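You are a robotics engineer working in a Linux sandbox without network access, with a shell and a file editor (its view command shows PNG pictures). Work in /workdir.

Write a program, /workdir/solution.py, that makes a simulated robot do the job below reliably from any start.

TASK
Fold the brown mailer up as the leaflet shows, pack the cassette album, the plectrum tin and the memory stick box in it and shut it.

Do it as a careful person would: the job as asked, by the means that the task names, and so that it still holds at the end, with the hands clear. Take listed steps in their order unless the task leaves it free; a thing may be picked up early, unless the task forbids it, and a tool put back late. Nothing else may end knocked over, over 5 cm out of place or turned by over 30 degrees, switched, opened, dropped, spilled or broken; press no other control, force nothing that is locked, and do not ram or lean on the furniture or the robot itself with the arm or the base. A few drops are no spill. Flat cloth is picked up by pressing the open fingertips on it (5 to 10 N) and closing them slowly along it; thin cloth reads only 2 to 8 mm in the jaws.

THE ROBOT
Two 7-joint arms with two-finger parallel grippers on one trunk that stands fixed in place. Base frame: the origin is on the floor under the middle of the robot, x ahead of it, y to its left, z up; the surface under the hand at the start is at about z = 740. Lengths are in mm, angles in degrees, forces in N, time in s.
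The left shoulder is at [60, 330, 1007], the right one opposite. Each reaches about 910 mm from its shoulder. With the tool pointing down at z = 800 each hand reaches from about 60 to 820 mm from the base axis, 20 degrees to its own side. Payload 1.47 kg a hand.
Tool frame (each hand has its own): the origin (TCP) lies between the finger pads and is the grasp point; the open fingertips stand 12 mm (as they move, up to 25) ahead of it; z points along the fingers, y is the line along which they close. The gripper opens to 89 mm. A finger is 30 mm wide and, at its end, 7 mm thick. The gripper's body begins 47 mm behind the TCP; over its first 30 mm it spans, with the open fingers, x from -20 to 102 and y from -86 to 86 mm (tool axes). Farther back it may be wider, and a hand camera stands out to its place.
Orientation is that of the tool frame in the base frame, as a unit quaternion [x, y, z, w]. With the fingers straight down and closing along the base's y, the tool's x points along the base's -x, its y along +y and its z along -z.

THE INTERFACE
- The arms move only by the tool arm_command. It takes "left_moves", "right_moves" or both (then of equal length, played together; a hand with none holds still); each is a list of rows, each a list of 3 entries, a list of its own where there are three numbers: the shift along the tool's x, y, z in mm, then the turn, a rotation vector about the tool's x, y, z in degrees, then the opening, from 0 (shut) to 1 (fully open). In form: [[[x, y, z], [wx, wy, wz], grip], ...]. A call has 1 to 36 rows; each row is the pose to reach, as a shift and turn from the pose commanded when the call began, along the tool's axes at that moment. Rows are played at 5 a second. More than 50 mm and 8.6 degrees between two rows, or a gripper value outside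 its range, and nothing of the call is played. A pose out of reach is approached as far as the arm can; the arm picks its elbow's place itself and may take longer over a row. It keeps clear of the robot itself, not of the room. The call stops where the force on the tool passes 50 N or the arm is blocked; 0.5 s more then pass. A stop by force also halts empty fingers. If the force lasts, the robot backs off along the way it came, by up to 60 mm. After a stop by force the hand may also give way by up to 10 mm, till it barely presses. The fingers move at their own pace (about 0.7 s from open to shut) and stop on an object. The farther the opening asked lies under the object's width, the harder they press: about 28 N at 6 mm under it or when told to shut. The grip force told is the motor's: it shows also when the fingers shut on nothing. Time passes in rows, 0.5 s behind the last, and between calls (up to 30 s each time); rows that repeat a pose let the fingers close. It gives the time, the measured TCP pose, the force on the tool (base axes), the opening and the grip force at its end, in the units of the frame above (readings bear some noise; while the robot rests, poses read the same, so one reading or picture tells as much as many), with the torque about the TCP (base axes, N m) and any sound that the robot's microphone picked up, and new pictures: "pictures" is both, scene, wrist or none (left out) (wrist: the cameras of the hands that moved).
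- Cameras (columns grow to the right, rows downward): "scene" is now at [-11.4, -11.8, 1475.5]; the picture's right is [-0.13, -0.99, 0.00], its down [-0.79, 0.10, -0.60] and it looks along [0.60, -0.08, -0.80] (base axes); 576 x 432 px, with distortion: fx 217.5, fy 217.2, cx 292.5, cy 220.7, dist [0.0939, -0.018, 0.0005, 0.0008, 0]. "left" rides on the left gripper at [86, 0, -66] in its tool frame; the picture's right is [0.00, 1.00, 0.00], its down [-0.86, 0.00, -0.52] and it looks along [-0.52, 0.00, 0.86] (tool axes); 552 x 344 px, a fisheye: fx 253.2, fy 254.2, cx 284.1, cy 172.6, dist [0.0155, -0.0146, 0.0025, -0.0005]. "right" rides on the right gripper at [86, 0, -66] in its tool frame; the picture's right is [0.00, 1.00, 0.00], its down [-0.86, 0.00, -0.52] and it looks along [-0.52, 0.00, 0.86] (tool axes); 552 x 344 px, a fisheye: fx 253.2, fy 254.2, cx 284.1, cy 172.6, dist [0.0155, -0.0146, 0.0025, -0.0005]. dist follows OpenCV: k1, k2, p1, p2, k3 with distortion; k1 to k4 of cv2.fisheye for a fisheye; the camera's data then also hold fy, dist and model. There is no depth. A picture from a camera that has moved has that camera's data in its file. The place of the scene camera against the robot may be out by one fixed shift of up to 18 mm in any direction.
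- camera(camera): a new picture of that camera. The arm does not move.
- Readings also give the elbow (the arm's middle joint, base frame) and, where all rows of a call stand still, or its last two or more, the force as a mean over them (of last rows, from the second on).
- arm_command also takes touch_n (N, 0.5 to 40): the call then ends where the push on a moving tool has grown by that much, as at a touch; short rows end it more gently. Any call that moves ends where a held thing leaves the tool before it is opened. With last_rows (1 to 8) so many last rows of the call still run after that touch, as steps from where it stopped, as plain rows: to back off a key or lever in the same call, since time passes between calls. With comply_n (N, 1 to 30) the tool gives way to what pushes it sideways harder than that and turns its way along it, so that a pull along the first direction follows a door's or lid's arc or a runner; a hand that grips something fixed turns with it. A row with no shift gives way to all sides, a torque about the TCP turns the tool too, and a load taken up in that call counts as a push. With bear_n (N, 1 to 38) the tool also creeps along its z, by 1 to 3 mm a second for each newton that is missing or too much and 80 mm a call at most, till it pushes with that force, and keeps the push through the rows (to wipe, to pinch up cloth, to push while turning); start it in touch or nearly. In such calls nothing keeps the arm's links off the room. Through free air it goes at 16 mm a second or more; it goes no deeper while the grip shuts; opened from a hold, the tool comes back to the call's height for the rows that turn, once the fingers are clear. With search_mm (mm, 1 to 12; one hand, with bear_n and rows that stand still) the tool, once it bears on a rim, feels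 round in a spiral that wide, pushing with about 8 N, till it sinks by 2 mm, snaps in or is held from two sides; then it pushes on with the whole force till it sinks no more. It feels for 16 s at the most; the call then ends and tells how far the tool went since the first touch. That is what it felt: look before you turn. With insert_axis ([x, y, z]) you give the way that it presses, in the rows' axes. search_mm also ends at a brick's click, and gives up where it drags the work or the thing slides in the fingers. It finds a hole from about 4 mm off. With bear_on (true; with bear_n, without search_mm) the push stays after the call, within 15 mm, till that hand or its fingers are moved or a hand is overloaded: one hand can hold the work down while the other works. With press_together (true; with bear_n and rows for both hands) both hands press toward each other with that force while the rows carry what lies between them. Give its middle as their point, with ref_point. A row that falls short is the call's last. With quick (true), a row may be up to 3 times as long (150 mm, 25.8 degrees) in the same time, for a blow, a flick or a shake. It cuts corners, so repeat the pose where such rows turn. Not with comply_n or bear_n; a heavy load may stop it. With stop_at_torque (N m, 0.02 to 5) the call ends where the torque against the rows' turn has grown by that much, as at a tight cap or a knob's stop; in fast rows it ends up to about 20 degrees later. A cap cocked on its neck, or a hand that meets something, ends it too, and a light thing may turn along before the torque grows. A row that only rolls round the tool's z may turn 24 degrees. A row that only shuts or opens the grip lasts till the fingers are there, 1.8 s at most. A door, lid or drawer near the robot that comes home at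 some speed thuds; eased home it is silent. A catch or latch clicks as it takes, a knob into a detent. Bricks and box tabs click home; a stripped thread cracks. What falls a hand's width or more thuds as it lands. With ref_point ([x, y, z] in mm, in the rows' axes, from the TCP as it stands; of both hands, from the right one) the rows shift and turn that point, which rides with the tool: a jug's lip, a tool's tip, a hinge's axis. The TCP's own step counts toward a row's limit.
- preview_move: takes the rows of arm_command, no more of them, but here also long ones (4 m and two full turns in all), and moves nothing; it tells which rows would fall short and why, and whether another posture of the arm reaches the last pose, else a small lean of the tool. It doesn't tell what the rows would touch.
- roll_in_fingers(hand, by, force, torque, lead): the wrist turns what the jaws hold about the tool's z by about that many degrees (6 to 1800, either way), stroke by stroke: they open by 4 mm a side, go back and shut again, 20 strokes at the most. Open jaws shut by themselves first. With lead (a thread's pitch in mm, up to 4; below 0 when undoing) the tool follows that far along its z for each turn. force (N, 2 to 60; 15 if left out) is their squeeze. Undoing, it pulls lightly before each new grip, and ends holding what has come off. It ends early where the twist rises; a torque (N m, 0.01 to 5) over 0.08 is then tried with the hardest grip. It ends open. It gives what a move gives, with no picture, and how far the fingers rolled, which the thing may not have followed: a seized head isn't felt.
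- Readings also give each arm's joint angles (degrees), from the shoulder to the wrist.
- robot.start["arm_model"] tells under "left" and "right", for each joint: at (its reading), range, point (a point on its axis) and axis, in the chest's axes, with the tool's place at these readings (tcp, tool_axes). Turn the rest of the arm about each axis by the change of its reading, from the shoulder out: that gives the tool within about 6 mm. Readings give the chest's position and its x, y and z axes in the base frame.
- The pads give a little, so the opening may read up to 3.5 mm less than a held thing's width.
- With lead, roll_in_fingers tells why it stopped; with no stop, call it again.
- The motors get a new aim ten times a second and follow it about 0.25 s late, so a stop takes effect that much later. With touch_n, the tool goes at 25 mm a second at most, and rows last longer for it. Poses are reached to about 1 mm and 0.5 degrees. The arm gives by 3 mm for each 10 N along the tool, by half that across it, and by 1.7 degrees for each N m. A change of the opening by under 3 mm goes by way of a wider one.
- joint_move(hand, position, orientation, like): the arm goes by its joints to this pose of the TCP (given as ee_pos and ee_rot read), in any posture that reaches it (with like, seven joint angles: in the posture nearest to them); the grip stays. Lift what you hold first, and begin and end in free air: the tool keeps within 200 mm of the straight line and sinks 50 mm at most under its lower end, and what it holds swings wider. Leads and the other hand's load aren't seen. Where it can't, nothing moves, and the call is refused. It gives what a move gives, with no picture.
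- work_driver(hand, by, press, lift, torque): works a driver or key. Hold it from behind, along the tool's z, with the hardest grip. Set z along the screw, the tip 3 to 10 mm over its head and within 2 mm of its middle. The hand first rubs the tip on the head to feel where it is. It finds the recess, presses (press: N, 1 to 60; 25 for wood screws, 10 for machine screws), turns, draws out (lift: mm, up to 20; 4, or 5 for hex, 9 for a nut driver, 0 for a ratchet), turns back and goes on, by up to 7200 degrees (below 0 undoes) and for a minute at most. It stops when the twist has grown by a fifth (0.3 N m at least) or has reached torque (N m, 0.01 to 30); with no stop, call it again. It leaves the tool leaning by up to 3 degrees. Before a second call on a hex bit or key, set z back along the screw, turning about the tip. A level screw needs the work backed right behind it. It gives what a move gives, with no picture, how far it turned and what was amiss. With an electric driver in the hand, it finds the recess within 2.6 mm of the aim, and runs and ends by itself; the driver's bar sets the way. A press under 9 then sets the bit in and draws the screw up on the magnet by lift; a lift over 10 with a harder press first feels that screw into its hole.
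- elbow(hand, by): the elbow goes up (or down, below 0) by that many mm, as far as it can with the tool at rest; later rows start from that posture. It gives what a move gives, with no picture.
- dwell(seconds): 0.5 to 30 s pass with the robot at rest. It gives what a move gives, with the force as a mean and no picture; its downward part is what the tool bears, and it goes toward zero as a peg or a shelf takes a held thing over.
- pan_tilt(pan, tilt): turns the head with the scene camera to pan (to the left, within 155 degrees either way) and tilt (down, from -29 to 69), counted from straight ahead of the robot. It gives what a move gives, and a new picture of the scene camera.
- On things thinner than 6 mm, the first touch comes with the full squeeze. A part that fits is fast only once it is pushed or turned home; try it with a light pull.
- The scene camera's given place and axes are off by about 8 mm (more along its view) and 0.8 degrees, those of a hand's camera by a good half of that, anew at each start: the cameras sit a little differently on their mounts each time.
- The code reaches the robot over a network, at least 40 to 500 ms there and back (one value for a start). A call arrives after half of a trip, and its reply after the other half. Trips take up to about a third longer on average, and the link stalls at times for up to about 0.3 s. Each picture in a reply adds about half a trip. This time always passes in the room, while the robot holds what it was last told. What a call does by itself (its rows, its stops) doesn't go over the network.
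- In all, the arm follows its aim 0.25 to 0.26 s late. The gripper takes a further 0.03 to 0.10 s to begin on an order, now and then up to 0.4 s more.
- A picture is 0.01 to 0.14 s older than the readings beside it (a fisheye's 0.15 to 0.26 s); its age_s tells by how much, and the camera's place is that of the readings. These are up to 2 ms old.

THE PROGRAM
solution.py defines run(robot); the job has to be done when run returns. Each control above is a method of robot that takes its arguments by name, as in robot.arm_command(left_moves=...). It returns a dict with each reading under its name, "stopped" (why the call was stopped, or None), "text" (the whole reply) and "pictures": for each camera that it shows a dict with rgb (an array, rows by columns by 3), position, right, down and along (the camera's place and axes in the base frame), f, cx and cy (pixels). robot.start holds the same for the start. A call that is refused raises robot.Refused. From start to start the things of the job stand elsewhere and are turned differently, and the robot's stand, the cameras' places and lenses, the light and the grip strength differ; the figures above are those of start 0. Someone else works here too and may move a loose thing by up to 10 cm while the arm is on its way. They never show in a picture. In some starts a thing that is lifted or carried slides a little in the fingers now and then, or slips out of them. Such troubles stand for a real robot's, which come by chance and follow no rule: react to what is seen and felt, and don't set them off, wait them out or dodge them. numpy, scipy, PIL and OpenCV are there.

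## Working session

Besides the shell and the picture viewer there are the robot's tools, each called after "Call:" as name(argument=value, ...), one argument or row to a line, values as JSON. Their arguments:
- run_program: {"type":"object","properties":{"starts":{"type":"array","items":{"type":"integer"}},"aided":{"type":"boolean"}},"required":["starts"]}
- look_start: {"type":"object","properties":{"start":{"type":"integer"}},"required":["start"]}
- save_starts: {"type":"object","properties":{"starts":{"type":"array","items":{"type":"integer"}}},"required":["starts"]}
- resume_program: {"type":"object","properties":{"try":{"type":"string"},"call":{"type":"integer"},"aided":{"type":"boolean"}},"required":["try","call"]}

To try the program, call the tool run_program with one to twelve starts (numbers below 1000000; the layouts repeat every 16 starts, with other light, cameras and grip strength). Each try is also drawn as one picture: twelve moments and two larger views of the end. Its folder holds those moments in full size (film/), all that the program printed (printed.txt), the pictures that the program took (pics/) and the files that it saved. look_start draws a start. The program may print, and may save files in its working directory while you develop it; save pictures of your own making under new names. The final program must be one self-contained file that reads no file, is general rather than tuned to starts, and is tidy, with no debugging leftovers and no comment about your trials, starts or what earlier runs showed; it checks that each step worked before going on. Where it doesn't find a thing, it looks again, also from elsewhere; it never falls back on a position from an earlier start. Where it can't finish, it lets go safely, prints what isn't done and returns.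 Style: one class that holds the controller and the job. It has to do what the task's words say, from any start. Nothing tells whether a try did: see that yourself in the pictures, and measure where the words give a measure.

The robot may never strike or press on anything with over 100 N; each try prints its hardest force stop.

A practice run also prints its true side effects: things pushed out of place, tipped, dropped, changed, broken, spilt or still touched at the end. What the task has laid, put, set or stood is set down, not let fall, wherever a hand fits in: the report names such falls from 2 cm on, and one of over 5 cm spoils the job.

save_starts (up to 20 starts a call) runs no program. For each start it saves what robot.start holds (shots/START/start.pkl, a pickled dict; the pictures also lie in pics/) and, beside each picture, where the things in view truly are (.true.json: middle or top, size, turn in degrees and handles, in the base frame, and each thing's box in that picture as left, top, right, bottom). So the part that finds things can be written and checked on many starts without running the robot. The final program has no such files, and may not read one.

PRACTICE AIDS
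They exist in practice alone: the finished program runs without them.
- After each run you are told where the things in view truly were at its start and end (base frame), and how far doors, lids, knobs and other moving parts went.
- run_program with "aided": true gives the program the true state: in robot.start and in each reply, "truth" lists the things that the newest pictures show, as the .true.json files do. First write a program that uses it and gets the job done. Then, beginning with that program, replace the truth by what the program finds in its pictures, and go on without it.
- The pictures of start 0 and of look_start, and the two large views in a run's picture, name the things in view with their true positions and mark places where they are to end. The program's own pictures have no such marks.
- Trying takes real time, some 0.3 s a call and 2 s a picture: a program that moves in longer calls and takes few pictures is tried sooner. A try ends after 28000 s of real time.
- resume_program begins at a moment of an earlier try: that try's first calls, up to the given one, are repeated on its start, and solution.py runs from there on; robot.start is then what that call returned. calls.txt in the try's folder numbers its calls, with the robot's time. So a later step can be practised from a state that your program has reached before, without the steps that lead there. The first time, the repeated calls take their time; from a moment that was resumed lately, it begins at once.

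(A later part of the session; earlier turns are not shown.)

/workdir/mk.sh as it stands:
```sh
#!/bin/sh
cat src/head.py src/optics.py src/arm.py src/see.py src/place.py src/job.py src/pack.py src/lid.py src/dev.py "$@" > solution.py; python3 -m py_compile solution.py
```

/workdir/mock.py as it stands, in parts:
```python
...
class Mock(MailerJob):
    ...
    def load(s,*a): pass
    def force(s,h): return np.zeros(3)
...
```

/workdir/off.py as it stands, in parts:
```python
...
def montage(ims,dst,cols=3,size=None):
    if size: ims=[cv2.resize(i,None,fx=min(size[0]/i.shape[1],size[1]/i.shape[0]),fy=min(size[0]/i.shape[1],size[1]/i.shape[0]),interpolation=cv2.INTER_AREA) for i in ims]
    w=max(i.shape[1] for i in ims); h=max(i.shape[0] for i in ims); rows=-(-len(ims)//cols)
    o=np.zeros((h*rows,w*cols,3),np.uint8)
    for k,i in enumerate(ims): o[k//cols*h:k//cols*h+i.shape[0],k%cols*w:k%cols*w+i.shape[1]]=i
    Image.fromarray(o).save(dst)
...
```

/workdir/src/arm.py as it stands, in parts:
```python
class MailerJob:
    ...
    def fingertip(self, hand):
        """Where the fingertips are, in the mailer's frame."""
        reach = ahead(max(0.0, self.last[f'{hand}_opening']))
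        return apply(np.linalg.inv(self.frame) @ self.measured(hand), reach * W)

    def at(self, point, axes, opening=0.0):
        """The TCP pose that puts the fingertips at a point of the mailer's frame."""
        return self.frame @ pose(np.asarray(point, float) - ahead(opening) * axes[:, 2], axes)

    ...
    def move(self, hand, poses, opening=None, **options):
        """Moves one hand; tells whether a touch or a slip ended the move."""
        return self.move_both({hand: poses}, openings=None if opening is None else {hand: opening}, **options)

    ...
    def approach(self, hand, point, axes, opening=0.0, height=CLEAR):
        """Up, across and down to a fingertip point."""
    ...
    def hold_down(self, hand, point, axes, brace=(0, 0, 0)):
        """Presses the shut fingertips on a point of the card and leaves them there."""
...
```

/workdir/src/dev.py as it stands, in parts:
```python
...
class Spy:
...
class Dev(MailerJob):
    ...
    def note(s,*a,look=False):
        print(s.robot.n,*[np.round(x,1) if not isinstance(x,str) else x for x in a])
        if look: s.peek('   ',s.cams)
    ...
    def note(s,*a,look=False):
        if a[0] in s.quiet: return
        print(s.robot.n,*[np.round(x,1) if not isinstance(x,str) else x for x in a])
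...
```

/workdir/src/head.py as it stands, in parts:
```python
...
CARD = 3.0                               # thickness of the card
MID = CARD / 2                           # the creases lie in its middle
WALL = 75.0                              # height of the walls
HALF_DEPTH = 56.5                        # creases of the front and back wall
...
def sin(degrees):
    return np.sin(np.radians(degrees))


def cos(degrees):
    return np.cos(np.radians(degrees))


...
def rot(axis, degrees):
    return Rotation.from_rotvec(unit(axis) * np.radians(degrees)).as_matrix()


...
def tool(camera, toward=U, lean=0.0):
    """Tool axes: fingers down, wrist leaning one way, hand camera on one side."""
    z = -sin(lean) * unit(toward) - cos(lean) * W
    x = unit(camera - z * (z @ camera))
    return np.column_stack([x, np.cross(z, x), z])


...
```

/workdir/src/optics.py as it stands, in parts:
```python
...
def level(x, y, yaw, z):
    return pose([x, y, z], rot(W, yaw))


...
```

```bash
cd /workdir; cat src/job.py src/lid.py src/dev.py
```

```text
    # --------------------------------------------------------------- folding

    def pry(self, hand, hinge, out, length, axes, angle=42):
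        """Raises a flat panel by pushing the fingertips against its free edge."""
        def edge(radius, slope):
            return self.at(hinge + out * (radius * cos(slope) + 15) + (radius * sin(slope) + 0.3) * W, axes)

        self.approach(hand, hinge + out * (length + 22) + 7 * W, axes)
        radius = length - 4
        self.move(hand, [edge(length + 6, -0.5), edge(length, -0.5), edge(radius, 0)], step=2, rest=4)
        for _ in range(3):
            missing = 10.5 - self.force(hand) @ out
            if missing < 1.2:
                break
            radius -= min(4.0, 0.7 * missing)
            self.move(hand, [edge(radius, 0)], step=2, rest=4)
        self.note('pry', radius - length, self.force(hand), self.fingertip(hand))
        self.move(hand, [edge(radius, slope) for slope in np.linspace(0, angle, 31)[1:]], rest=5)
        self.note('top', self.force(hand), self.fingertip(hand))
        self.move(hand, [self.shifted(hand, out * (length * (1 - cos(angle)) + 14))], step=8)

    def fold_over(self, hand, hinge, out, length, axes, start, peak, press=0):
        """Pushes a raised panel over to the peak angle, holds it there and lets it come back."""
        below = min(0.2 * length, max(3.0, length * sin(start)))

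        def beside(angle):
            height = max(1.0, length * sin(angle) + MID - below * (1 - angle / 600))
            return self.at(hinge + out * (length * cos(angle) + MID * sin(angle) + 14.5) + height * W, axes)

        def upon(angle, gap=0.0):
            along, normal = out * cos(angle) + W * sin(angle), out * sin(angle) - W * cos(angle)
            return self.at(hinge + MID * W + 0.8 * length * along + (MID + gap) * normal + 15 * out, axes)

        first = hinge + out * (length + 22) + 4 * W
        if np.linalg.norm(self.fingertip(hand) - first) > length:
            self.approach(hand, first, axes)
        else:
            self.move(hand, [self.at(first, axes)], step=12)
        self.move(hand, [beside(angle) for angle in np.linspace(8, 85, 12)]
                  + [upon(angle) for angle in np.linspace(95, peak, 9)], step=8, rest=4)
        if press:
            self.note('before', self.force(hand), self.fingertip(hand), look=True)
            self.load(hand, press * W, self.force(hand))
        self.wait(SET_TIME)
        self.note('peak', self.force(hand), self.fingertip(hand), look=True)
        self.move(hand, [upon(angle, 2) for angle in np.linspace(peak, 78, 8)], step=12)
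        self.lift(hand)

    def fold_wing(self, s):
        worker, holder, axes = HAND[s], HAND[-s], tool(s * U)
        hinge = np.array([77.0 * s, 194, 0])
        self.hold_down(holder, [-32 * s, 162, CARD], tool(-s * U, -V, 30), -3 * s * U)
        self.pry(worker, hinge, s * U, 67.5, axes)
        self.fold_over(worker, hinge, s * U, 67.5, axes, 17, 164)
        self.let_go(holder)

    def pry_front(self):
        self.hold_down('left', [0, 5, CARD], tool(V, V / 3 - U, 28), 4 * V)
        self.pry('right', np.array([20, -HALF_DEPTH, 0]), -V, WALL, tool(V))
        self.lift('right')
        self.let_go('left')

    def raise_back(self, peak=163):
        """Lifts the back wall by a lid wing, and so folds the lid back out of the way."""
        def pinch(angle):
            tilt = rot(U, max(0, angle - 137))
            lid = np.array([77, HALF_DEPTH + WALL * cos(angle), MID + WALL * sin(angle)])
            return self.at(lid + tilt @ [0, 38, 14.5], tilt @ tool(V), 3)

        self.hold_down('left', [-45, -35, CARD], tool(-U, -V - U / 4, 27))
        self.approach('right', np.array([73, 169.5, 18]), tool(V), 40)
        self.move('right', [pinch(0)], 0, step=2, rest=6)
        self.note('pinch', self.last['right_opening'], self.force('right'))
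        self.move('right', [pinch(angle) for angle in np.linspace(0, peak, 30)[1:]], rest=2)
        self.wait(SET_TIME)
        self.note('peak', self.force('right'), self.fingertip('right'), look=True)
        self.move('right', [pinch(angle) for angle in np.linspace(peak, 92, 14)[1:]], rest=4)
        self.load('right', W, self.force('right'))
        self.set_jaws('right', 40)
        self.lift('right')
        self.let_go('left')

    def hold_side(self, s):
        self.hold_down(HAND[s], [143 * s, 10, CARD], tool(s * U, s * U, 25))

    def raise_front(self):
        self.fold_over('right', np.array([-22, -HALF_DEPTH, 0]), -V, WALL, tool(V), 17, 152, 14)

    def tuck_ear(self, s, f, peak=150):
        """Sweeps the ear of a standing wall round into the box."""
        hand, wall = HAND[s], 'back' if f > 0 else 'front'
        name, axes = f'{hand} {wall} ear', tool(V, s * U, 35)

        def touching(angle, gap=0.0):
            if angle < 0:
                return np.array([s * (121 + 0.3 * angle), f * (HALF_DEPTH + 16.5 - 52 * sin(angle)), 19])
            return against({wall: self.folds[wall], name: angle}, name, s * 121, f * (HALF_DEPTH + 18), axes, gap)

        start = min(self.folds[name] - 20, 20)
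        self.approach(hand, touching(max(start, -70)) + 4 * f * V, axes)
        self.move(hand, [self.at(touching(angle), axes) for angle in np.arange(peak, start, -10)[::-1]],
                  step=10, rest=2)
        self.wait(SET_TIME)
        self.note('peak', self.force(hand), self.fingertip(hand), look=True)
        self.move(hand, [self.at(touching(angle, 1), axes) for angle in np.linspace(peak, 85, 7)[1:]], step=12)
        self.lift(hand)

    def straighten_front(self):
        """Nudges the front wall upright again; its crease then keeps it there."""
        axes = tool(V)
        self.approach('left', np.array([-25, -HALF_DEPTH - 48, 50]), axes)
        self.move('left', [self.at([-25, -HALF_DEPTH - 12, 50], axes)], step=6, rest=3)
        self.note('nudge', self.force('left'), look=True)
        self.move('left', [self.shifted('left', -15 * V)], step=6)
        self.lift('left')

    def hold_back_ear(self, s):
        """Draws the back wall upright by one of its ears and presses the mailer down there."""
        hand, axes = HAND[s], tool(s * U, s * U, 22)

        def corner(angle):
            return apply(panels({'back': angle, f'{hand} back ear': 90})[f'{hand} back ear'][0], [112 * s, 128, MID])

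        start = self.folds['back']
        self.park(HAND[-s])
        self.approach(hand, corner(start) + 8 * W, axes)
        self.move(hand, [self.shifted(hand, -16 * W)], step=1.5, touch_n=2)
        self.note('ear top', self.fingertip(hand) - corner(start))
        self.move(hand, [self.shifted(hand, corner(angle) - corner(start) - 4 * W)
                         for angle in np.linspace(start, 91, 6)], step=3, rest=4)
        self.load(hand, 12 * W, self.force(hand))
        self.note('held', self.force(hand), self.fingertip(hand), look=True)

    def pry_side(self, s):
        self.hold_down(HAND[-s], [-25 * s, 0, CARD], tool(V, -s * U, 12), -4 * s * U)
        self.pry(HAND[s], np.array([166.7 * s, 0, 0]), s * U, 77.3, tool(s * U), 55)
        self.lift(HAND[s])
        self.let_go(HAND[-s])

    def roll_side(self, s):
        """Stands a side wall up, rolls its inner wall over the ears and pinches it home."""
        hand = HAND[s]

        def touching(outer, roll, along, opening, lean):
            place = panels({f'{hand} outer': outer, f'{hand} roll': roll})[f'{hand} inner'][0]
            slope = outer + roll
            axes = rot(U, np.interp(slope, [90, 170], [0, 20])) @ tool(V, s * U, lean)
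            if slope < 90:
                point = apply(place, [244 * s, -10, 0]) - (74 - along) * W
                point[2] = max(point[2], 4)
            else:
                point = apply(place, [(170 + along) * s, -10, 0])
            point[2] += 15 * axes[2, 0] * np.interp(slope, [180, 250], [1, 0])
            back = np.interp(slope, [130, 180, 200], [5, 3, 0])
            outward = axes[:, 1] * np.sign(s * axes[0, 1])
            return self.at(point + (back + opening / 2) * outward, axes, opening)

        def play(keys, count, **options):
            keys = np.array(keys, float)
            rows = np.column_stack([np.interp(np.linspace(0, len(keys) - 1, count), range(len(keys)), column)
                                    for column in keys.T])
            rows[:, 3] = 4 * np.round(rows[:, 3] / 4)
            return self.move(hand, [touching(*row) for row in rows], rows[:, 3], step=12, **options)

        self.approach(hand, np.array([260 * s, -10, 5]), tool(V, s * U, 20))
        play([(0, 10, 44, 0, 20), (0, 26, 44, 0, 20), (12, 39, 44, 0, 20), (30, 46, 46, 0, 20), (45, 48, 50, 0, 20)], 16)
        self.note('a', self.force(hand), look=True)
        play([(45, 48, 50, 0, 20), (70, 52, 52, 16, 12), (91, 58, 52, 36, 5), (91, 74, 51, 52, 0), (91, 89, 50, 64, 0)], 24)
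        self.note('b', self.force(hand), look=True)
        for first in (0, 60, 75):
            keys = [(90, 90 + down, 50, 12 - down / 30 + 50 * cos(down), 0) for down in range(first, 91, 15)]
            if not play(keys, 3 * len(keys), rest=3):
                break
        self.note('d', self.force(hand), self.force(HAND[-s]), self.last[f'{hand}_opening'], self.last[f'{hand}_grasp_force'], look=True)
        self.seat_tabs(hand)

    def seat_tabs(self, hand):
        """With a rolled wall between the jaws, presses its top with the palm until both tabs click."""
        heard = self.clicks

        def seated():
            return self.clicks >= heard + 2 or self.fingertip(hand)[2] < 16.3

        self.move(hand, [self.shifted(hand, -9 * W)], step=3, rest=4)
        for _ in range(3):
            for push in (28, 38, 44):
                if not seated():
                    self.load(hand, push * W, self.force(hand))
                    self.note('load', self.force(hand), self.fingertip(hand))
            if not seated():
                self.set_jaws(hand, 0)
                self.set_jaws(hand, 16)
                self.move(hand, [self.shifted(hand, W / 2)], rest=8)
                self.note('again', self.force(hand), self.fingertip(hand), self.clicks, look=True)
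            done = seated()
            self.move(hand, [pose(self.measured(hand)[:3, 3] + W, self.aim[hand][:3, :3])], step=5)
            if done:
                break
            self.move(hand, [self.aim[hand]], 8, rest=5)
        self.set_jaws(hand, 44)
        self.note('open', look=True)
        self.lift(hand)

    def hold_wall(self, s):
        self.hold_down(HAND[s], [85 * s, -10, WALL + CARD], tool(s * U, s * U, 25))

    # --------------------------------------------------------------- closing

    def on_lid(self, lid, flap, name, point):
        """Where a point of the lid or of its flap lies for these fold angles."""
        return apply(panels({'back': 90, 'lid': lid, 'flap': flap})[name][0], point)

    def hold_box(self):
        """Holds the box down by the outer edge of its left wall, clear of the wings' way."""
        self.hold_down('left', [-96, -10, WALL - 1], tool(-U, -U, 27), -5 * U)

    def raise_lid(self, by=52):
        """Pinches a wing and swings the lid up by it."""
        start = self.folds['lid']

        def pinch(turn, u=76.5, opening=3):
            axes = tool(V, -V, turn - 10)
            centre = self.on_lid(start + turn, 0, 'lid', [u, 193, 43])
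            return self.frame @ pose(centre, axes)

        axes = tool(V, -V, -10)
        self.approach('right', self.on_lid(start, 0, 'lid', [76, 193, 43]) + 24 * axes[:, 2], axes, 40, 250)
        self.move('right', [pinch(0)], 0, step=2, rest=6)
        self.note('pinch', self.last['right_opening'], self.force('right'))
        self.move('right', [pinch(turn) for turn in np.linspace(0, by, 14)[1:]], rest=4)
        self.note('raised', self.force('right'), self.force('left'), look=True)
        self.set_jaws('right', 40)
        back = -self.frame[:3, :3].T @ self.aim['right'][:3, 2]
        self.move('right', [self.shifted('right', 70 * back), self.shifted('right', 70 * back + 50 * U + 30 * W)])
        self.note('off', look=True)

    def bend_flap(self, peak=113):
        """Pinches the flap and carries it back, so that it folds against the lid."""
        def pinch(lid, flap):
            return self.at(self.on_lid(lid, flap, 'flap', [-5, 241.5 + 40, MID]), tool(U, -V, lid + flap), 3)

        start = self.folds['lid']
        tip = self.on_lid(start, 0, 'flap', [-5, 311.5, MID])
        self.approach('right', tip - 25 * W - 5 * V, tool(U), 80, 300)
        self.move('right', [pinch(-5, 0)], step=8)
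        self.move('right', [pinch(-5, 0)], 0, rest=6)
        self.note('pinch', self.last['right_opening'], self.force('right'), look=True)
        self.move('right', [pinch(*pair) for pair in np.linspace((-5, 0), (-40, 55), 12)[1:]], rest=3)
        self.note('half', self.force('right'), self.force('left'), look=True)
        self.move('right', [pinch(*pair) for pair in np.linspace((-40, 55), (-78, peak), 12)[1:]], rest=3)
        self.note('peak', self.force('right'), self.force('left'), look=True)
        self.move('right', [pinch(*pair) for pair in np.linspace((-78, peak), (-20, 60), 14)[1:]], rest=3)
        self.note('back', self.force('right'), self.force('left'), look=True)
        self.set_jaws('right', 40)
        back = -self.frame[:3, :3].T @ self.aim['right'][:3, 2]
        self.move('right', [self.shifted('right', 55 * back)])
        self.note('off', look=True)

    def shut_lid(self, opening=66):
        """Leads the flap into the box with one finger and presses the lid home with the other."""
        def straddle(lid, flap):
            axes = tool(U, -V, np.interp(lid, [20, 60], [0, 22]))
            rearward = axes[:, 1] * np.sign(axes[1, 1])
            along, across = (54, 7) if lid + flap < 90 else (47, 0)
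            contact = self.on_lid(lid, flap, 'flap', [-10, 241.5 + along, 0])
            return self.at(contact + (across + opening / 2) * rearward, axes, opening)

        start, rest = -34, 56
        self.lift('right', 280)
        self.fly('right', self.frame @ pose([-10, 120, 310], tool(U)))
        self.move('right', [straddle(start - 8, rest)], opening, step=15, rest=2)
        self.note('behind', self.force('right'), look=True)
        for a, b in ((start - 8, 10), (10, 30), (30, 45), (45, 53), (53, 60)):
            self.move('right', [straddle(lid, np.interp(lid, [start, 10, 45], [rest, rest + 10, 112]))
                                for lid in np.linspace(a, b, 12)[1:]], step=8, rest=3)
            self.note(b, self.force('right'), self.fingertip('right'), look=True)
        self.move('right', [self.shifted('right', -22 * V)], step=3, rest=3)
        self.note('forward', self.force('right'), self.fingertip('right'), look=True)
        drop = self.fingertip('right')[2] + opening / 2 * sin(22) - (WALL + CARD + 1)
        self.move('right', [self.shifted('right', -drop * W)], step=3, rest=4)
        self.note('down', self.force('right'), self.fingertip('right'), look=True)
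        self.load('right', 10 * W, self.force('right'))
        self.wait(2 * SET_TIME)
        self.note('pressed', self.force('right'), self.fingertip('right'), look=True)
        self.let_go('right')

np.set_printoptions(precision=1,suppress=True,linewidth=200)
NAMES={'front wall':'front','back wall':'back','tuck flap':'flap','lid flap':'flap'}
class Spy:
    v=False
    def __init__(s,r): s.r=r; s.n=0; s.start=r.start; s.Refused=r.Refused
    def __getattr__(s,k):
        f=getattr(s.r,k)
        def g(**kw):
            s.n+=1; r=f(**kw)
            if Spy.v and 'left_force' in r: print('   .',s.n,k,'+'.join(a[:1] for a in kw if 'moves' in a) or kw.get('hand','')[:1],'L',np.array(r['left_force']),np.array(r['left_ee_pos']),'R',np.array(r['right_force']))
            for l in r.get('text','').split('\n'):
                if 'out of reach' in l or 'fell short' in l or 'click' in l or 'thud' in l or 'sound' in l: print('  !',s.n,l[:150])
            return r
        return g
class Dev(MailerJob):
    cams=('scene',); piv=()
    def __init__(s,robot):
        super().__init__(Spy(robot)); s.truth={}; s.take(robot.start)
        for h in SIDE:
            o=robot.start[h+'_opening']; s.grip[h]=0.0 if o<5 else OPEN if o>87 else o
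    def take(s,r):
        s.fresh={t['name'].replace('brown mailer ',''):t for t in r.get('truth',[]) or []}
        for t in r.get('truth',[]) or []: s.truth[t['name'].replace('brown mailer ','')]=t
    def true_folds(s):
        f={}
        for k,t in s.truth.items():
            if 'now' not in t: continue
            k=NAMES.get(k,k).replace('lid wing','wing').replace('outer wall','outer')
            if 'inner wall' in k or 'wall top' in k: f[k+' x']=t['now']; k=k.split()[0]+' roll'; f[k]=f.get(k,0)+t['now']
            else: f[k]=t['now']
        return f
    def peek(s,tag='',cams=('scene',)):
        old=s.true_folds()
        P={}
        for c in cams:
            s.take(s.robot.camera(camera=c))
            P.update({k:apply(np.linalg.inv(s.frame),s.fresh[k]['pivot'])[1:].round() for k in s.piv if k in s.fresh})
        if P: print('      ',P)
        m=s.truth['brown mailer']; f=s.true_folds()
        print(s.robot.n,tag,'t=%.0f'%s.last['t'],m['centre'],m['yaw'],m['tilt'],{''.join(w[0] for w in k.split()):round(v,1) for k,v in sorted(f.items()) if abs(v-old.get(k,0))>0.5})
    def locate(s,tag='',cams=('scene',)):
        s.peek(tag,cams); m=s.truth['brown mailer']; s.folds=s.true_folds()
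        yaw=m['yaw']
        s.frame=pose([*m['centre'][:2],740],rot(W,yaw))
    def note(s,*a,look=False):
        print(s.robot.n,*[np.round(x,1) if not isinstance(x,str) else x for x in a])
        if look: s.peek('   ',s.cams)
    records=[]
    def view(s,camera):
        r=s.robot.camera(camera=camera); s.take(r)
        s.shots.append((camera,r['pictures'][camera],r.get('truth'))); return s.prepared(camera,r['pictures'][camera])
    shots=[]
    def record(s,tag):
        import pickle
        s.records.append(dict(tag=tag,shots=s.shots,frame=s.frame.copy(),mounts=dict(s.mounts),folds=dict(s.folds),call=s.robot.n)); s.shots=[]
        pickle.dump(s.records,open('records.pkl','wb'))
    def err(s,tag):
        m=s.truth['brown mailer']; print(s.robot.n,tag,'t=%.0f'%s.last['t'],'err',np.r_[s.frame[:2,3]-m['centre'][:2],heading(s.frame)-m['yaw']])
    def tlook(s,tag,park=True):
        if park:
            for h in SIDE: s.park(h)
        old=s.true_folds()
        for c in MOUNT_ERROR: s.view(c)
        s.record(tag); m=s.truth['brown mailer']; f=s.folds=s.true_folds()
        print(s.robot.n,tag,'t=%.0f'%s.last['t'],m['centre'],m['yaw'],m['tilt'],{''.join(w[0] for w in k.split())+k[-1]*(k=='flap'):round(v,1) for k,v in sorted(f.items()) if abs(v-old.get(k,0))>1 and k[-1]!='x'})
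        s.frame=level(*m['centre'][:2],m['yaw'],s.frame[2,3])
    def note(s,*a,look=False):
        if a[0] in s.quiet: return
        print(s.robot.n,*[np.round(x,1) if not isinstance(x,str) else x for x in a])
    quiet=('peak','before','a','b','open','off','nudge','held','pinch','half','back','behind')
```

```bash
cd /workdir; ls runs/058_start14 runs/058_start14/pics | head -100; cat runs/058_start14/printed.txt | head -70; sed -n 110,160p runs/058_start14/calls.txt
```

```text
runs/058_start14:
calls.txt
film
film.png
pics
printed.txt
records.pkl
solution.py

runs/058_start14/pics:
000_left.json
000_left.png
000_right.json
000_right.png
000_scene.json
000_scene.png
004_scene.json
004_scene.png
027_right.json
027_right.png
030_right.json
030_right.png
034_left.json
034_left.png
036_left.json
036_left.png
039_scene.json
039_scene.png
040_left.json
040_left.png
041_right.json
041_right.png
045_scene.json
045_scene.png
046_left.json
046_left.png
047_right.json
047_right.png
080_scene.json
080_scene.png
081_left.json
081_left.png
082_right.json
082_right.png
115_scene.json
115_scene.png
116_left.json
116_left.png
117_right.json
117_right.png
137_scene.json
137_scene.png
138_left.json
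138_left.png
139_right.json
139_right.png
164_scene.json
164_scene.png
165_left.json
165_left.png
166_right.json
166_right.png
187_scene.json
187_scene.png
188_left.json
188_left.png
189_right.json
189_right.png
210_scene.json
210_scene.png
211_left.json
211_left.png
212_right.json
212_right.png
235_scene.json
235_scene.png
236_left.json
236_left.png
237_right.json
237_right.png
248_scene.json
248_scene.png
249_left.json
249_left.png
250_right.json
250_right.png
270_scene.json
270_scene.png
271_left.json
271_left.png
272_right.json
272_right.png
282_scene.json
282_scene.png
283_left.json
283_left.png
284_right.json
284_right.png
302_scene.json
302_scene.png
3 scene t=10 err [4.7 1.  1.7]
3 place [483.7 -58.  -72.3] [433.7  32.  -90.3] 0.6 10
13 height 739.7 [-124.9    0.     3. ] [124.4  -0.1   3. ]
14 slid [ 4.5 -0.1 12. ] [ 5.   2.2 13.2]
31 calibrated t=70 err [ 0.5 -0.7  0.6]
36 flat t=77 [444.0, 11.0, 742.0] -86.0 0 {}
48 pry -10.1 [ 9.5 -2.5  2.9] [157.7 194.9   1.2]
49 top [10.2 -3.3  6.4] [143.  195.2  42.1]
63 wing t=144 [444.0, 11.0, 742.0] -85.0 0 {}
77 pry -11.2 [-9.9 -2.1  2.6] [-156.2  194.2    0.3]
78 top [-2.9 -0.4  1.2] [-135.2  195.    38.7]
92 wing t=215 [444.0, 12.0, 742.0] -86.0 0 {}
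102 pry -4.0 [  1.  -10.3   7.1] [  20.4 -146.1    0.3]
103 top [  0.5 -13.3   6.9] [  21.3 -128.9   48.6]
112 pried front t=258 [444.0, 12.0, 741.0] -86.0 0 {}
136 back t=313 [445.0, 14.0, 742.0] -84.0 0 {'lw': 95.7, 'rw': 90.5}
157 front t=358 [451.0, 16.0, 742.0] -82.0 0 {'b': 38.1, 'f': 87.5, 'lfe': -11.1, 'l': 5.9, 'rfe': -11.1}
178 right ears t=408 [454.0, 17.0, 751.0] -82.0 10 {'f': 78.7, 'rfe': 86.9, 'rr': 1.5}
201 left ears t=462 [454.0, 17.0, 742.0] -82.0 0 {'b': 10.9, 'f': 77.6, 'lfe': 86.1, 'rbe': 1.0}
214 nudged t=481 [456.0, 17.0, 751.0] -83.0 9 {}
225 pry -6.7 [-13.4   0.1   4.5] [-258.4    0.8    0.3]
226 top [-7.9 -2.8 10.1] [-224.5    0.9   61.6]
235 pried left t=524 [456.0, 17.0, 752.0] -83.0 10 {'lr': 24.9, 'rfe': 81.5}
239 ear top [ 0.4 -0.4 -7.8]
247 ear held t=550 [456.0, 17.0, 752.0] -83.0 10 {'b': 13.4, 'f': 87.8}
253 d [-0.2 -0.1  0.2] [-0.4 -0.1  0.1] 8.4 0.0
256 load [ 1.1  1.8 27. ] [-84.3 -10.   11.7]
266 left rolled t=592 [452.0, 7.0, 754.0] -86.0 12 {'lfe': 77.6}
Traceback (most recent call last):
  File "solution.py", line 974, in run
    j.hold_wall(-1); j.pry('right',np.array([166.7,0,0]),U,77.3,tool(U),55); j.lift('right'); L('pried right',False); j.roll_side(1); j.let_go('left'); L('right rolled')
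    ~~~~~~~~~~~^^^^
  File "solution.py", line 811, in hold_wall
    self.hold_down(HAND[s], [85 * s, -10, WALL + CARD], tool(s * U, s * U, 25))
    ~~~~~~~~~~~~~~^^^^^^^^^^^^^^^^^^^^^^^^^^^^^^^^^^^^^^^^^^^^^^^^^^^^^^^^^^^^^
  File "solution.py", line 382, in hold_down
    raise RuntimeError('the holding hand met nothing')
RuntimeError: the holding hand met nothing
110 258.2 s camera
111 258.5 s camera
112 258.8 s camera
113 261.4 s joint_move
114 263.6 s arm_command
115 265.3 s arm_command
116 267.4 s arm_command
117 269.8 s arm_command
118 271.5 s arm_command
119 273.8 s joint_move
120 275.6 s arm_command
121 277.5 s arm_command
122 279.9 s arm_command
123 286.8 s arm_command
124 292.5 s dwell
125 296.6 s arm_command
126 298.5 s arm_command
127 300.1 s arm_command
128 302.4 s arm_command
129 304.6 s arm_command
130 306.1 s arm_command
131 308.1 s arm_command
132 310.9 s joint_move
133 313.0 s joint_move
134 313.2 s camera
135 313.5 s camera
136 313.7 s camera
137 315.2 s joint_move
138 317.1 s arm_command
139 318.7 s arm_command
140 320.7 s arm_command
141 323.1 s arm_command
142 324.8 s arm_command
143 327.6 s joint_move
144 329.5 s arm_command
145 331.2 s arm_command
146 339.1 s arm_command
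147 339.9 s arm_command
148 341.8 s arm_command
149 343.5 s arm_command
150 345.2 s arm_command
151 350.8 s dwell
152 353.1 s arm_command
153 354.8 s arm_command
154 357.5 s joint_move
155 357.7 s camera
156 357.9 s camera
157 358.2 s camera
158 361.9 s joint_move
159 363.8 s arm_command
160 365.5 s arm_command
```

```bash
cd /workdir; cat off.py; cat o4.py | head -40; python3 -c "
import pickle
R=pickle.load(open('runs/058_start14/records.pkl','rb'))
for i,r in enumerate(R): print(i,r['tag'],r['call'],[s[0] for s in r['shots']])
"
```

```text
import pickle,json,time,sys
exec(''.join(open(f'/workdir/src/{n}.py').read() for n in ('head','optics','arm','see','place','job','pack','lid')))
from PIL import Image
np.set_printoptions(precision=1,suppress=True,linewidth=200)
class R0:
    def __init__(s,n): s.start=pickle.load(open(f'/workdir/shots/{n}/start.pkl','rb'))
def truth(n): return {t['name']:t for c in ('left','right','scene') for t in json.load(open(f'/workdir/shots/{n}/pics/000_{c}.true.json'))['things']}
def draw(j,view,s=2,m=None,crop=True):
    view=j.corrected(view,j.mounts[view['camera']])
    im=cv2.resize(np.uint8(255*(view['rgb']/255)**0.7),None,fx=s,fy=s,interpolation=cv2.INTER_CUBIC)
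    e=j.edges(view,j.folds); m=j.matches(view,2)
    for p,f,w,ms in zip(e['pixels'],e['free'],m['weight'],m['miss']):
        c=((0,255,0) if f else (0,255,255)) if w>0.2 and abs(ms)<1.2 else (255,0,0) if f else (255,0,255)
        cv2.circle(im,tuple(np.int32(np.round(((p+.5)*s-.5)*4))),4,c,-1,shift=2)
    if crop and len(e['pixels']):
        lo=np.maximum(e['pixels'].min(0)-12,0)*s; hi=(e['pixels'].max(0)+12)*s
        im=im[int(lo[1]):int(hi[1]),int(lo[0]):int(hi[0])]
    return im
def montage(ims,dst,cols=3,size=None):
    if size: ims=[cv2.resize(i,None,fx=min(size[0]/i.shape[1],size[1]/i.shape[0]),fy=min(size[0]/i.shape[1],size[1]/i.shape[0]),interpolation=cv2.INTER_AREA) for i in ims]
    w=max(i.shape[1] for i in ims); h=max(i.shape[0] for i in ims); rows=-(-len(ims)//cols)
    o=np.zeros((h*rows,w*cols,3),np.uint8)
    for k,i in enumerate(ims): o[k//cols*h:k//cols*h+i.shape[0],k%cols*w:k%cols*w+i.shape[1]]=i
    Image.fromarray(o).save(dst)
MailerJob.note=lambda s,*a,**k: print(*[np.round(x,1) if not isinstance(x,str) else x for x in a])
from off import *
ims=[]
for n in range(16):
    r=R0(n); j=MailerJob(r)
    v=j.prepared('scene',r.start['pictures']['scene'])
    j.search(v,range(-180,180,4)); j.fit([v]); print(n,end=' ')
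    t=time.time(); p=j.plan_slide(v)[-1]; things,top=j.debug
    im=np.uint8(np.nan_to_num(j.from_above(v,'rgb'))); im[things>0]=im[things>0]//2+np.uint8([120,0,0]); im[(top==0)&(things==0)]=(0,0,90)
    im=cv2.resize(im,None,fx=2,fy=2,interpolation=cv2.INTER_NEAREST)
    for _,o in panels({}).values():
        q=apply(level(*p,0),np.c_[o,np.zeros(len(o))])[:,:2]
        cv2.polylines(im,[np.int32((q-MAP[0,0])[:,::-1]/CELL*2)],True,(0,255,0))
    im=np.ascontiguousarray(im[::-1,::-1][:,90:-90]); cv2.putText(im,str(n),(5,25),0,0.8,(255,255,0),2); ims.append(im)
print(time.time()-t)
montage(ims,'v/a.png',4,(390,390))
0 map 3 ['scene']
1 calibrate 31 ['right', 'right', 'left', 'left', 'scene', 'left', 'right']
2 flat 36 ['scene', 'left', 'right']
3 wing 63 ['scene', 'left', 'right']
4 wing 92 ['scene', 'left', 'right']
5 pried front 112 ['scene', 'left', 'right']
6 back 136 ['scene', 'left', 'right']
7 front 157 ['scene', 'left', 'right']
8 right ears 178 ['scene', 'left', 'right']
9 left ears 201 ['scene', 'left', 'right']
10 nudged 214 ['scene', 'left', 'right']
11 pried left 235 ['scene', 'left', 'right']
12 ear held 247 ['scene', 'left', 'right']
13 left rolled 266 ['scene', 'left', 'right']
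```

```bash
cd /workdir; cat > o5.py <<'E'
from off import *
R=pickle.load(open(sys.argv[1],'rb'))
ims=[]
for i in map(int,sys.argv[2:]):
    for c,p,t in R[i]['shots'][-3:]:
        im=p['rgb']
        if c=='scene': im=cv2.resize(im[110:290,150:440],None,fx=1.9,fy=1.9,interpolation=cv2.INTER_CUBIC)
        ims.append(np.uint8(255*(im/255)**0.75))
montage(ims,'v/a.png',3)
E
python3 o5.py runs/058_start14/records.pkl 5 6 7
```

```text
(no output)
```

View /workdir/v/a.png

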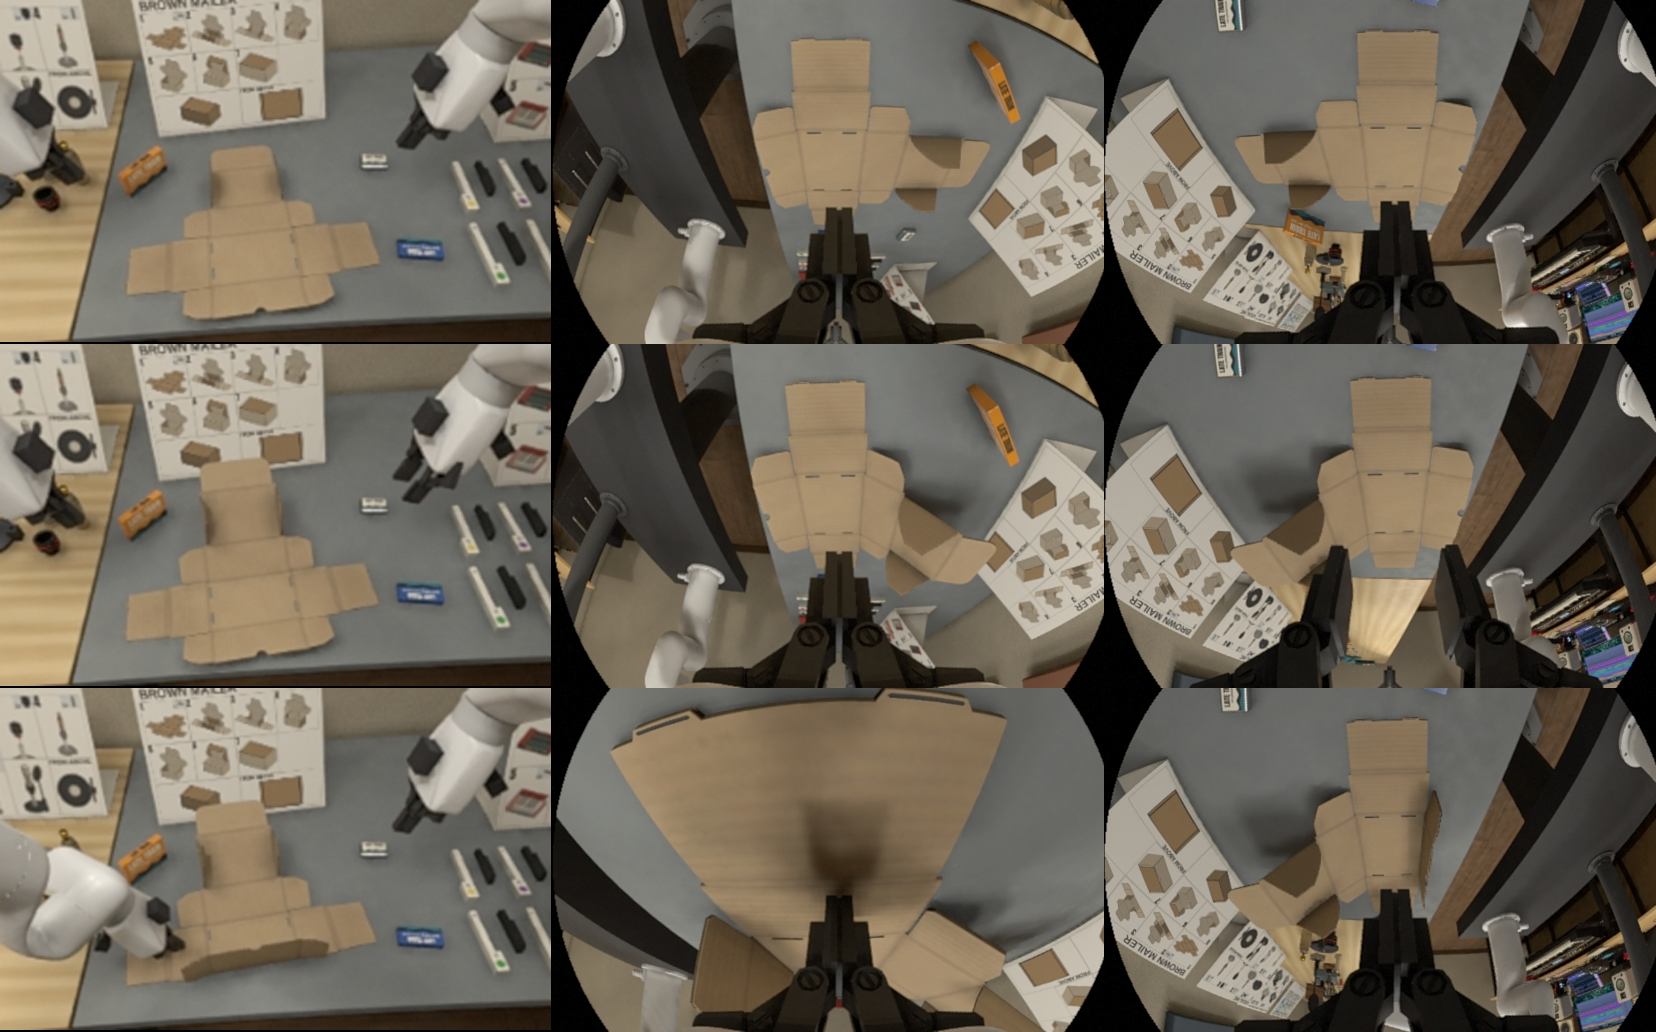

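```bash
cd /workdir; cat > x4.py <<'E'
def run(robot):
    j=Dev(robot); j.quiet=(); Spy.v=True
    j.frame=level(444,12,-86,739.7)
    j.cams=('scene','right','left')
    def pinch(angle):
        tilt = rot(U, max(0, angle - 137))
        lid = np.array([77, HALF_DEPTH + WALL * cos(angle), MID + WALL * sin(angle)])
        return j.at(lid + tilt @ [0, 38, 14.5], tilt @ tool(V), 3)
    j.hold_down('left', [-45, -35, CARD], tool(-U, -V - U / 4, 27))
    j.approach('right', np.array([73, 169.5, 18]), tool(V), 40)
    j.move('right', [pinch(0)], 0, step=2, rest=6)
    j.note('pinch', j.last['right_opening'], j.force('right'),j.last['right_grasp_force'],look=True)
    for a in range(0,160,27):
        s=j.move('right', [pinch(angle) for angle in np.linspace(a, a+27, 6)[1:]], rest=2)
        j.note(a+27, s,j.last['right_opening'], j.force('right'),np.array(j.last['right_wrist_torque'])*100,j.fingertip('right'),look=True)
E
./mk.sh x4.py
```

```text
(no output)
```

Call:
resume_program(
  try="058_start14",
  call=112,
  aided=true,
)

```text
start 14: the program crashed; ended at 284 s after 11 calls; force stops 0; side effects: order box is still touched; order box right dust is still touched; picture: runs/059_start14/film.png
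truly, at the start (base frame, mm): brown mailer middle [479.0, -59.0, 741.0], turned -74.0 degrees; cassette album middle [657.0, 246.0, 774.0], turned -42.0 degrees; brown mailer inside top [482.0, -58.0, 743.0], turned -74.0 degrees; plectrum tin middle [677.0, -274.0, 748.0], turned -96.0 degrees; memory stick box middle [436.0, -316.0, 748.0], turned 82.0 degrees; brown mailer right inner wall middle [537.0, -257.0, 741.0], turned to 0.0 degrees (shut 90.0, open 0.0); brown mailer right wall top middle [526.0, -219.0, 741.0], turned to 0.0 degrees (shut 90.0, open 0.0); brown mailer right outer wall middle [514.0, -180.0, 741.0], turned to -0.0 degrees (shut 90.0, open 0.0); yellow-dot piano key middle [590.0, -448.0, 748.0], turned -90.0 degrees; brown mailer right back ear middle [599.0, -138.0, 741.0], turned to 0.0 degrees (shut 90.0, open 0.0); brown mailer right front ear middle [421.0, -191.0, 741.0], turned to -0.0 degrees (shut 90.0, open 0.0); black piano key middle [610.0, -503.0, 753.0], turned -92.0 degrees; brown mailer left wall top middle [432.0, 101.0, 741.0], turned to 0.0 degrees (shut 90.0, open 0.0); green-dot piano key middle [420.0, -440.0, 748.0], turned -88.0 degrees; brown mailer left inner wall middle [420.0, 140.0, 741.0], turned to 0.0 degrees (shut 90.0, open 0.0); brown mailer left outer wall middle [443.0, 62.0, 741.0], turned to -0.0 degrees (shut 90.0, open 0.0)
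truly, at the end (base frame, mm): brown mailer middle [443.0, 11.0, 746.0], turned -86.0 degrees; cassette album middle [657.0, 246.0, 774.0], turned -42.0 degrees; brown mailer inside top [447.0, 11.0, 748.0], turned -86.0 degrees; plectrum tin middle [677.0, -274.0, 748.0], turned -96.0 degrees; memory stick box middle [436.0, -316.0, 748.0], turned 82.0 degrees; brown mailer right lid wing middle [630.0, -54.0, 800.0], turned to 90.2 degrees (shut 90.0, open 0.0); brown mailer front wall middle [350.0, 5.0, 748.0], turned to 14.9 degrees (shut 90.0, open 0.0); brown mailer left front ear middle [344.0, 115.0, 748.0], turned to 0.0 degrees (shut 90.0, open 0.0); brown mailer lid middle [626.0, 22.0, 772.0], turned to -14.5 degrees (shut 90.0, open 0.0); brown mailer left outer wall middle [435.0, 136.0, 747.0], turned to 1.8 degrees (shut 90.0, open 0.0); brown mailer right back ear middle [541.0, -94.0, 761.0], turned to 0.2 degrees (shut 90.0, open 0.0); brown mailer back wall middle [535.0, 16.0, 761.0], turned to 10.5 degrees (shut 90.0, open 0.0); brown mailer left wall top middle [432.0, 177.0, 749.0], turned to 0.4 degrees (shut 90.0, open 0.0); brown mailer tuck flap middle [715.0, 28.0, 774.0], turned to 0.1 degrees (shut 90.0, open 0.0); brown mailer left back ear middle [527.0, 126.0, 761.0], turned to 0.2 degrees (shut 90.0, open 0.0); brown mailer left lid wing middle [620.0, 96.0, 800.0], turned to 96.3 degrees (shut 90.0, open 0.0)
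truly, parts that move: brown mailer right inner wall turns from 90 (shut) to 0 (open) degrees: 0 at the start, -0.1 to 0 on the way, -0.1 at the end; brown mailer right wall top turns from 90 (shut) to 0 (open) degrees: 0 at the start, 0 to 0.4 on the way, 0.3 at the end; brown mailer right outer wall turns from 90 (shut) to 0 (open) degrees: -0 at the start, -0 to -0 on the way, -0 at the end; brown mailer right back ear turns from 90 (shut) to 0 (open) degrees: 0 at the start, 0 to 0.2 on the way, 0.2 at the end; brown mailer right front ear turns from 90 (shut) to 0 (open) degrees: -0 at the start, -0 to 0.1 on the way, 0 at the end; brown mailer left wall top turns from 90 (shut) to 0 (open) degrees: 0 at the start, 0 to 0.5 on the way, 0.4 at the end; brown mailer left inner wall turns from 90 (shut) to 0 (open) degrees: 0 at the start, 0 to 0 on the way, -0 at the end; brown mailer left outer wall turns from 90 (shut) to 0 (open) degrees: -0 at the start, -0 to 1.8 on the way, 1.8 at the end
   . 1 joint_move l L [ 0.2 -0.1 -0.2] [394.8  55.9 970.7] R [ 0.7 -0.5 -0.5]
   . 2 arm_command l L [ 0.   0.1 -0.3] [397.8  58.  835. ] R [ 0.2 -0.2  1.1]
   . 3 arm_command l L [ 0.9  0.3 -0.3] [395.7  55.5 773. ] R [0.2 0.1 0.2]
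   . 4 arm_command l L [ 0.4 -0.2  1.2] [396.   56.8 767.8] R [ 0.3 -0.5 -0.2]
   . 5 arm_command l L [ 1.7  1.2 33.3] [395.4  56.9 765.9] R [ 0.4 -0.6  0.3]
   . 6 arm_command l L [ 0.1 -0.5 26. ] [395.5  57.  766.1] R [0.5 0.2 0.9]
   . 7 joint_move r L [ 0.9 -0.4 25.8] [395.5  57.  766.1] R [-0.1  1.  -0.6]
   . 8 arm_command r L [ 1.4 -0.9 25. ] [395.5  57.  766.1] R [-0.2 -0.2 -0.1]
   . 9 arm_command r L [ 0.1 -1.4 26.5] [395.5  57.  766.1] R [ 0.3 -0.2  0.1]
   . 10 arm_command r L [ 0.5 -0.7 26.1] [395.5  57.2 766.1] R [-1.3 -1.1  1.9]
10 pinch 3.1 [ 0.9 -1.1  2.6] 24.7
   . 11 arm_command r L [-1.9 -0.8 31.7] [394.9  56.8 767.8] R [ 3.2 -1.4 -5. ]
Traceback (most recent call last):
  File "solution.py", line 977, in run
    j.note(a+27, s,j.last['right_opening'], j.force('right'),np.array(j.last['right_wrist_torque'])*100,j.fingertip('right'),look=True)
    ~~~~~~^^^^^^^^^^^^^^^^^^^^^^^^^^^^^^^^^^^^^^^^^^^^^^^^^^^^^^^^^^^^^^^^^^^^^^^^^^^^^^^^^^^^^^^^^^^^^^^^^^^^^^^^^^^^^^^^^^^^^^^^^^^^^
  File "solution.py", line 961, in note
    print(s.robot.n,*[np.round(x,1) if not isinstance(x,str) else x for x in a])
                      ~~~~~~~~^^^^^
numpy._core._exceptions._UFuncOutputCastingError: Cannot cast ufunc 'multiply' output from dtype('float64') to dtype('bool') with casting rule 'same_kind'
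```

```bash
cd /workdir; sed -i 's/j.note(a+27, s,/j.note(a+27, int(s),/' x4.py; sed -i 's/Spy.v=True/Spy.v=False/' x4.py; ./mk.sh x4.py
```

```text
(no output)
```

Call:
resume_program(
  try="058_start14",
  call=112,
  aided=true,
)

```text
start 14: the program ran to its end; ended at 294 s after 16 calls; force stops 0; side effects: order box is still touched; order box right dust is still touched; picture: runs/060_start14/film.png
truly, at the start (base frame, mm): brown mailer middle [479.0, -59.0, 741.0], turned -74.0 degrees; cassette album middle [657.0, 246.0, 774.0], turned -42.0 degrees; brown mailer inside top [482.0, -58.0, 743.0], turned -74.0 degrees; plectrum tin middle [677.0, -274.0, 748.0], turned -96.0 degrees; memory stick box middle [436.0, -316.0, 748.0], turned 82.0 degrees; brown mailer right inner wall middle [537.0, -257.0, 741.0], turned to 0.0 degrees (shut 90.0, open 0.0); brown mailer right wall top middle [526.0, -219.0, 741.0], turned to 0.0 degrees (shut 90.0, open 0.0); brown mailer right outer wall middle [514.0, -180.0, 741.0], turned to -0.0 degrees (shut 90.0, open 0.0); yellow-dot piano key middle [590.0, -448.0, 748.0], turned -90.0 degrees; brown mailer right back ear middle [599.0, -138.0, 741.0], turned to 0.0 degrees (shut 90.0, open 0.0); brown mailer right front ear middle [421.0, -191.0, 741.0], turned to -0.0 degrees (shut 90.0, open 0.0); black piano key middle [610.0, -503.0, 753.0], turned -92.0 degrees; brown mailer left wall top middle [432.0, 101.0, 741.0], turned to 0.0 degrees (shut 90.0, open 0.0); green-dot piano key middle [420.0, -440.0, 748.0], turned -88.0 degrees; brown mailer left inner wall middle [420.0, 140.0, 741.0], turned to 0.0 degrees (shut 90.0, open 0.0); brown mailer left outer wall middle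 [443.0, 62.0, 741.0], turned to -0.0 degrees (shut 90.0, open 0.0)
truly, at the end (base frame, mm): brown mailer middle [442.0, 10.0, 741.0], turned -87.0 degrees; cassette album middle [657.0, 246.0, 774.0], turned -42.0 degrees; brown mailer inside top [446.0, 10.0, 743.0], turned -87.0 degrees; plectrum tin middle [677.0, -274.0, 748.0], turned -96.0 degrees; memory stick box middle [436.0, -316.0, 748.0], turned 82.0 degrees; brown mailer right lid wing middle [480.0, -65.0, 826.0], turned to 90.5 degrees (shut 90.0, open 0.0); brown mailer right back ear middle [480.0, -95.0, 771.0], turned to -29.9 degrees (shut 90.0, open 0.0); brown mailer front wall middle [350.0, 5.0, 751.0], turned to 14.9 degrees (shut 90.0, open 0.0); brown mailer left front ear middle [345.0, 115.0, 751.0], turned to 0.0 degrees (shut 90.0, open 0.0); brown mailer back wall middle [467.0, 11.0, 761.0], turned to 148.3 degrees (shut 90.0, open 0.0); brown mailer lid middle [486.0, 13.0, 800.0], turned to -128.2 degrees (shut 90.0, open 0.0); brown mailer left outer wall middle [435.0, 136.0, 742.0], turned to 0.1 degrees (shut 90.0, open 0.0); brown mailer left back ear middle [469.0, 119.0, 771.0], turned to -29.9 degrees (shut 90.0, open 0.0); brown mailer right outer wall middle [449.0, -116.0, 742.0], turned to 0.0 degrees (shut 90.0, open 0.0); brown mailer left lid wing middle [472.0, 86.0, 826.0], turned to 96.3 degrees (shut 90.0, open 0.0); brown mailer right wall top middle [451.0, -157.0, 742.0], turned to 0.3 degrees (shut 90.0, open 0.0)
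truly, parts that move: brown mailer right inner wall turns from 90 (shut) to 0 (open) degrees: 0 at the start, -0.1 to 0 on the way, -0.1 at the end; brown mailer right wall top turns from 90 (shut) to 0 (open) degrees: 0 at the start, 0 to 0.3 on the way, 0.3 at the end; brown mailer right outer wall turns from 90 (shut) to 0 (open) degrees: -0 at the start, -0 to -0 on the way, 0 at the end; brown mailer right back ear turns from 90 (shut) to 0 (open) degrees: 0 at the start, -29.9 to 0.2 on the way, -29.9 at the end; brown mailer right front ear turns from 90 (shut) to 0 (open) degrees: -0 at the start, -0 to -0 on the way, 0 at the end; brown mailer left wall top turns from 90 (shut) to 0 (open) degrees: 0 at the start, 0 to 0.4 on the way, 0.4 at the end; brown mailer left inner wall turns from 90 (shut) to 0 (open) degrees: 0 at the start, 0 to 0 on the way, -0 at the end; brown mailer left outer wall turns from 90 (shut) to 0 (open) degrees: -0 at the start, -0 to 1.8 on the way, 0.1 at the end
10 pinch 3.1 [-0.   0.3  2.6] 24.8
11 27 0 2.8 [ 1.   2.5 -4.8] [  0. -43.  -9.] [ 78.9 162.5  49.9]
12 54 0 3.2 [ 3.2  4.7 -3.9] [ -5. -53. -18.] [ 80.7 142.7  77.4]
13 81 0 3.2 [4.6 7.3 2.7] [ -6. -55. -26.] [ 81.7 112.9  97.9]
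14 108 0 3.2 [ 7.9  6.2 21.6] [-22.   0. -23.] [ 81.   80.6 107.3]
15 135 0 3.2 [ 6.1 -4.1 12.3] [-26.  40. -33.] [79.5 41.8 78. ]
16 162 0 2.8 [ 7.7  3.2 16.4] [-25.   0. -20.] [78.9 17.6 64.4]
```

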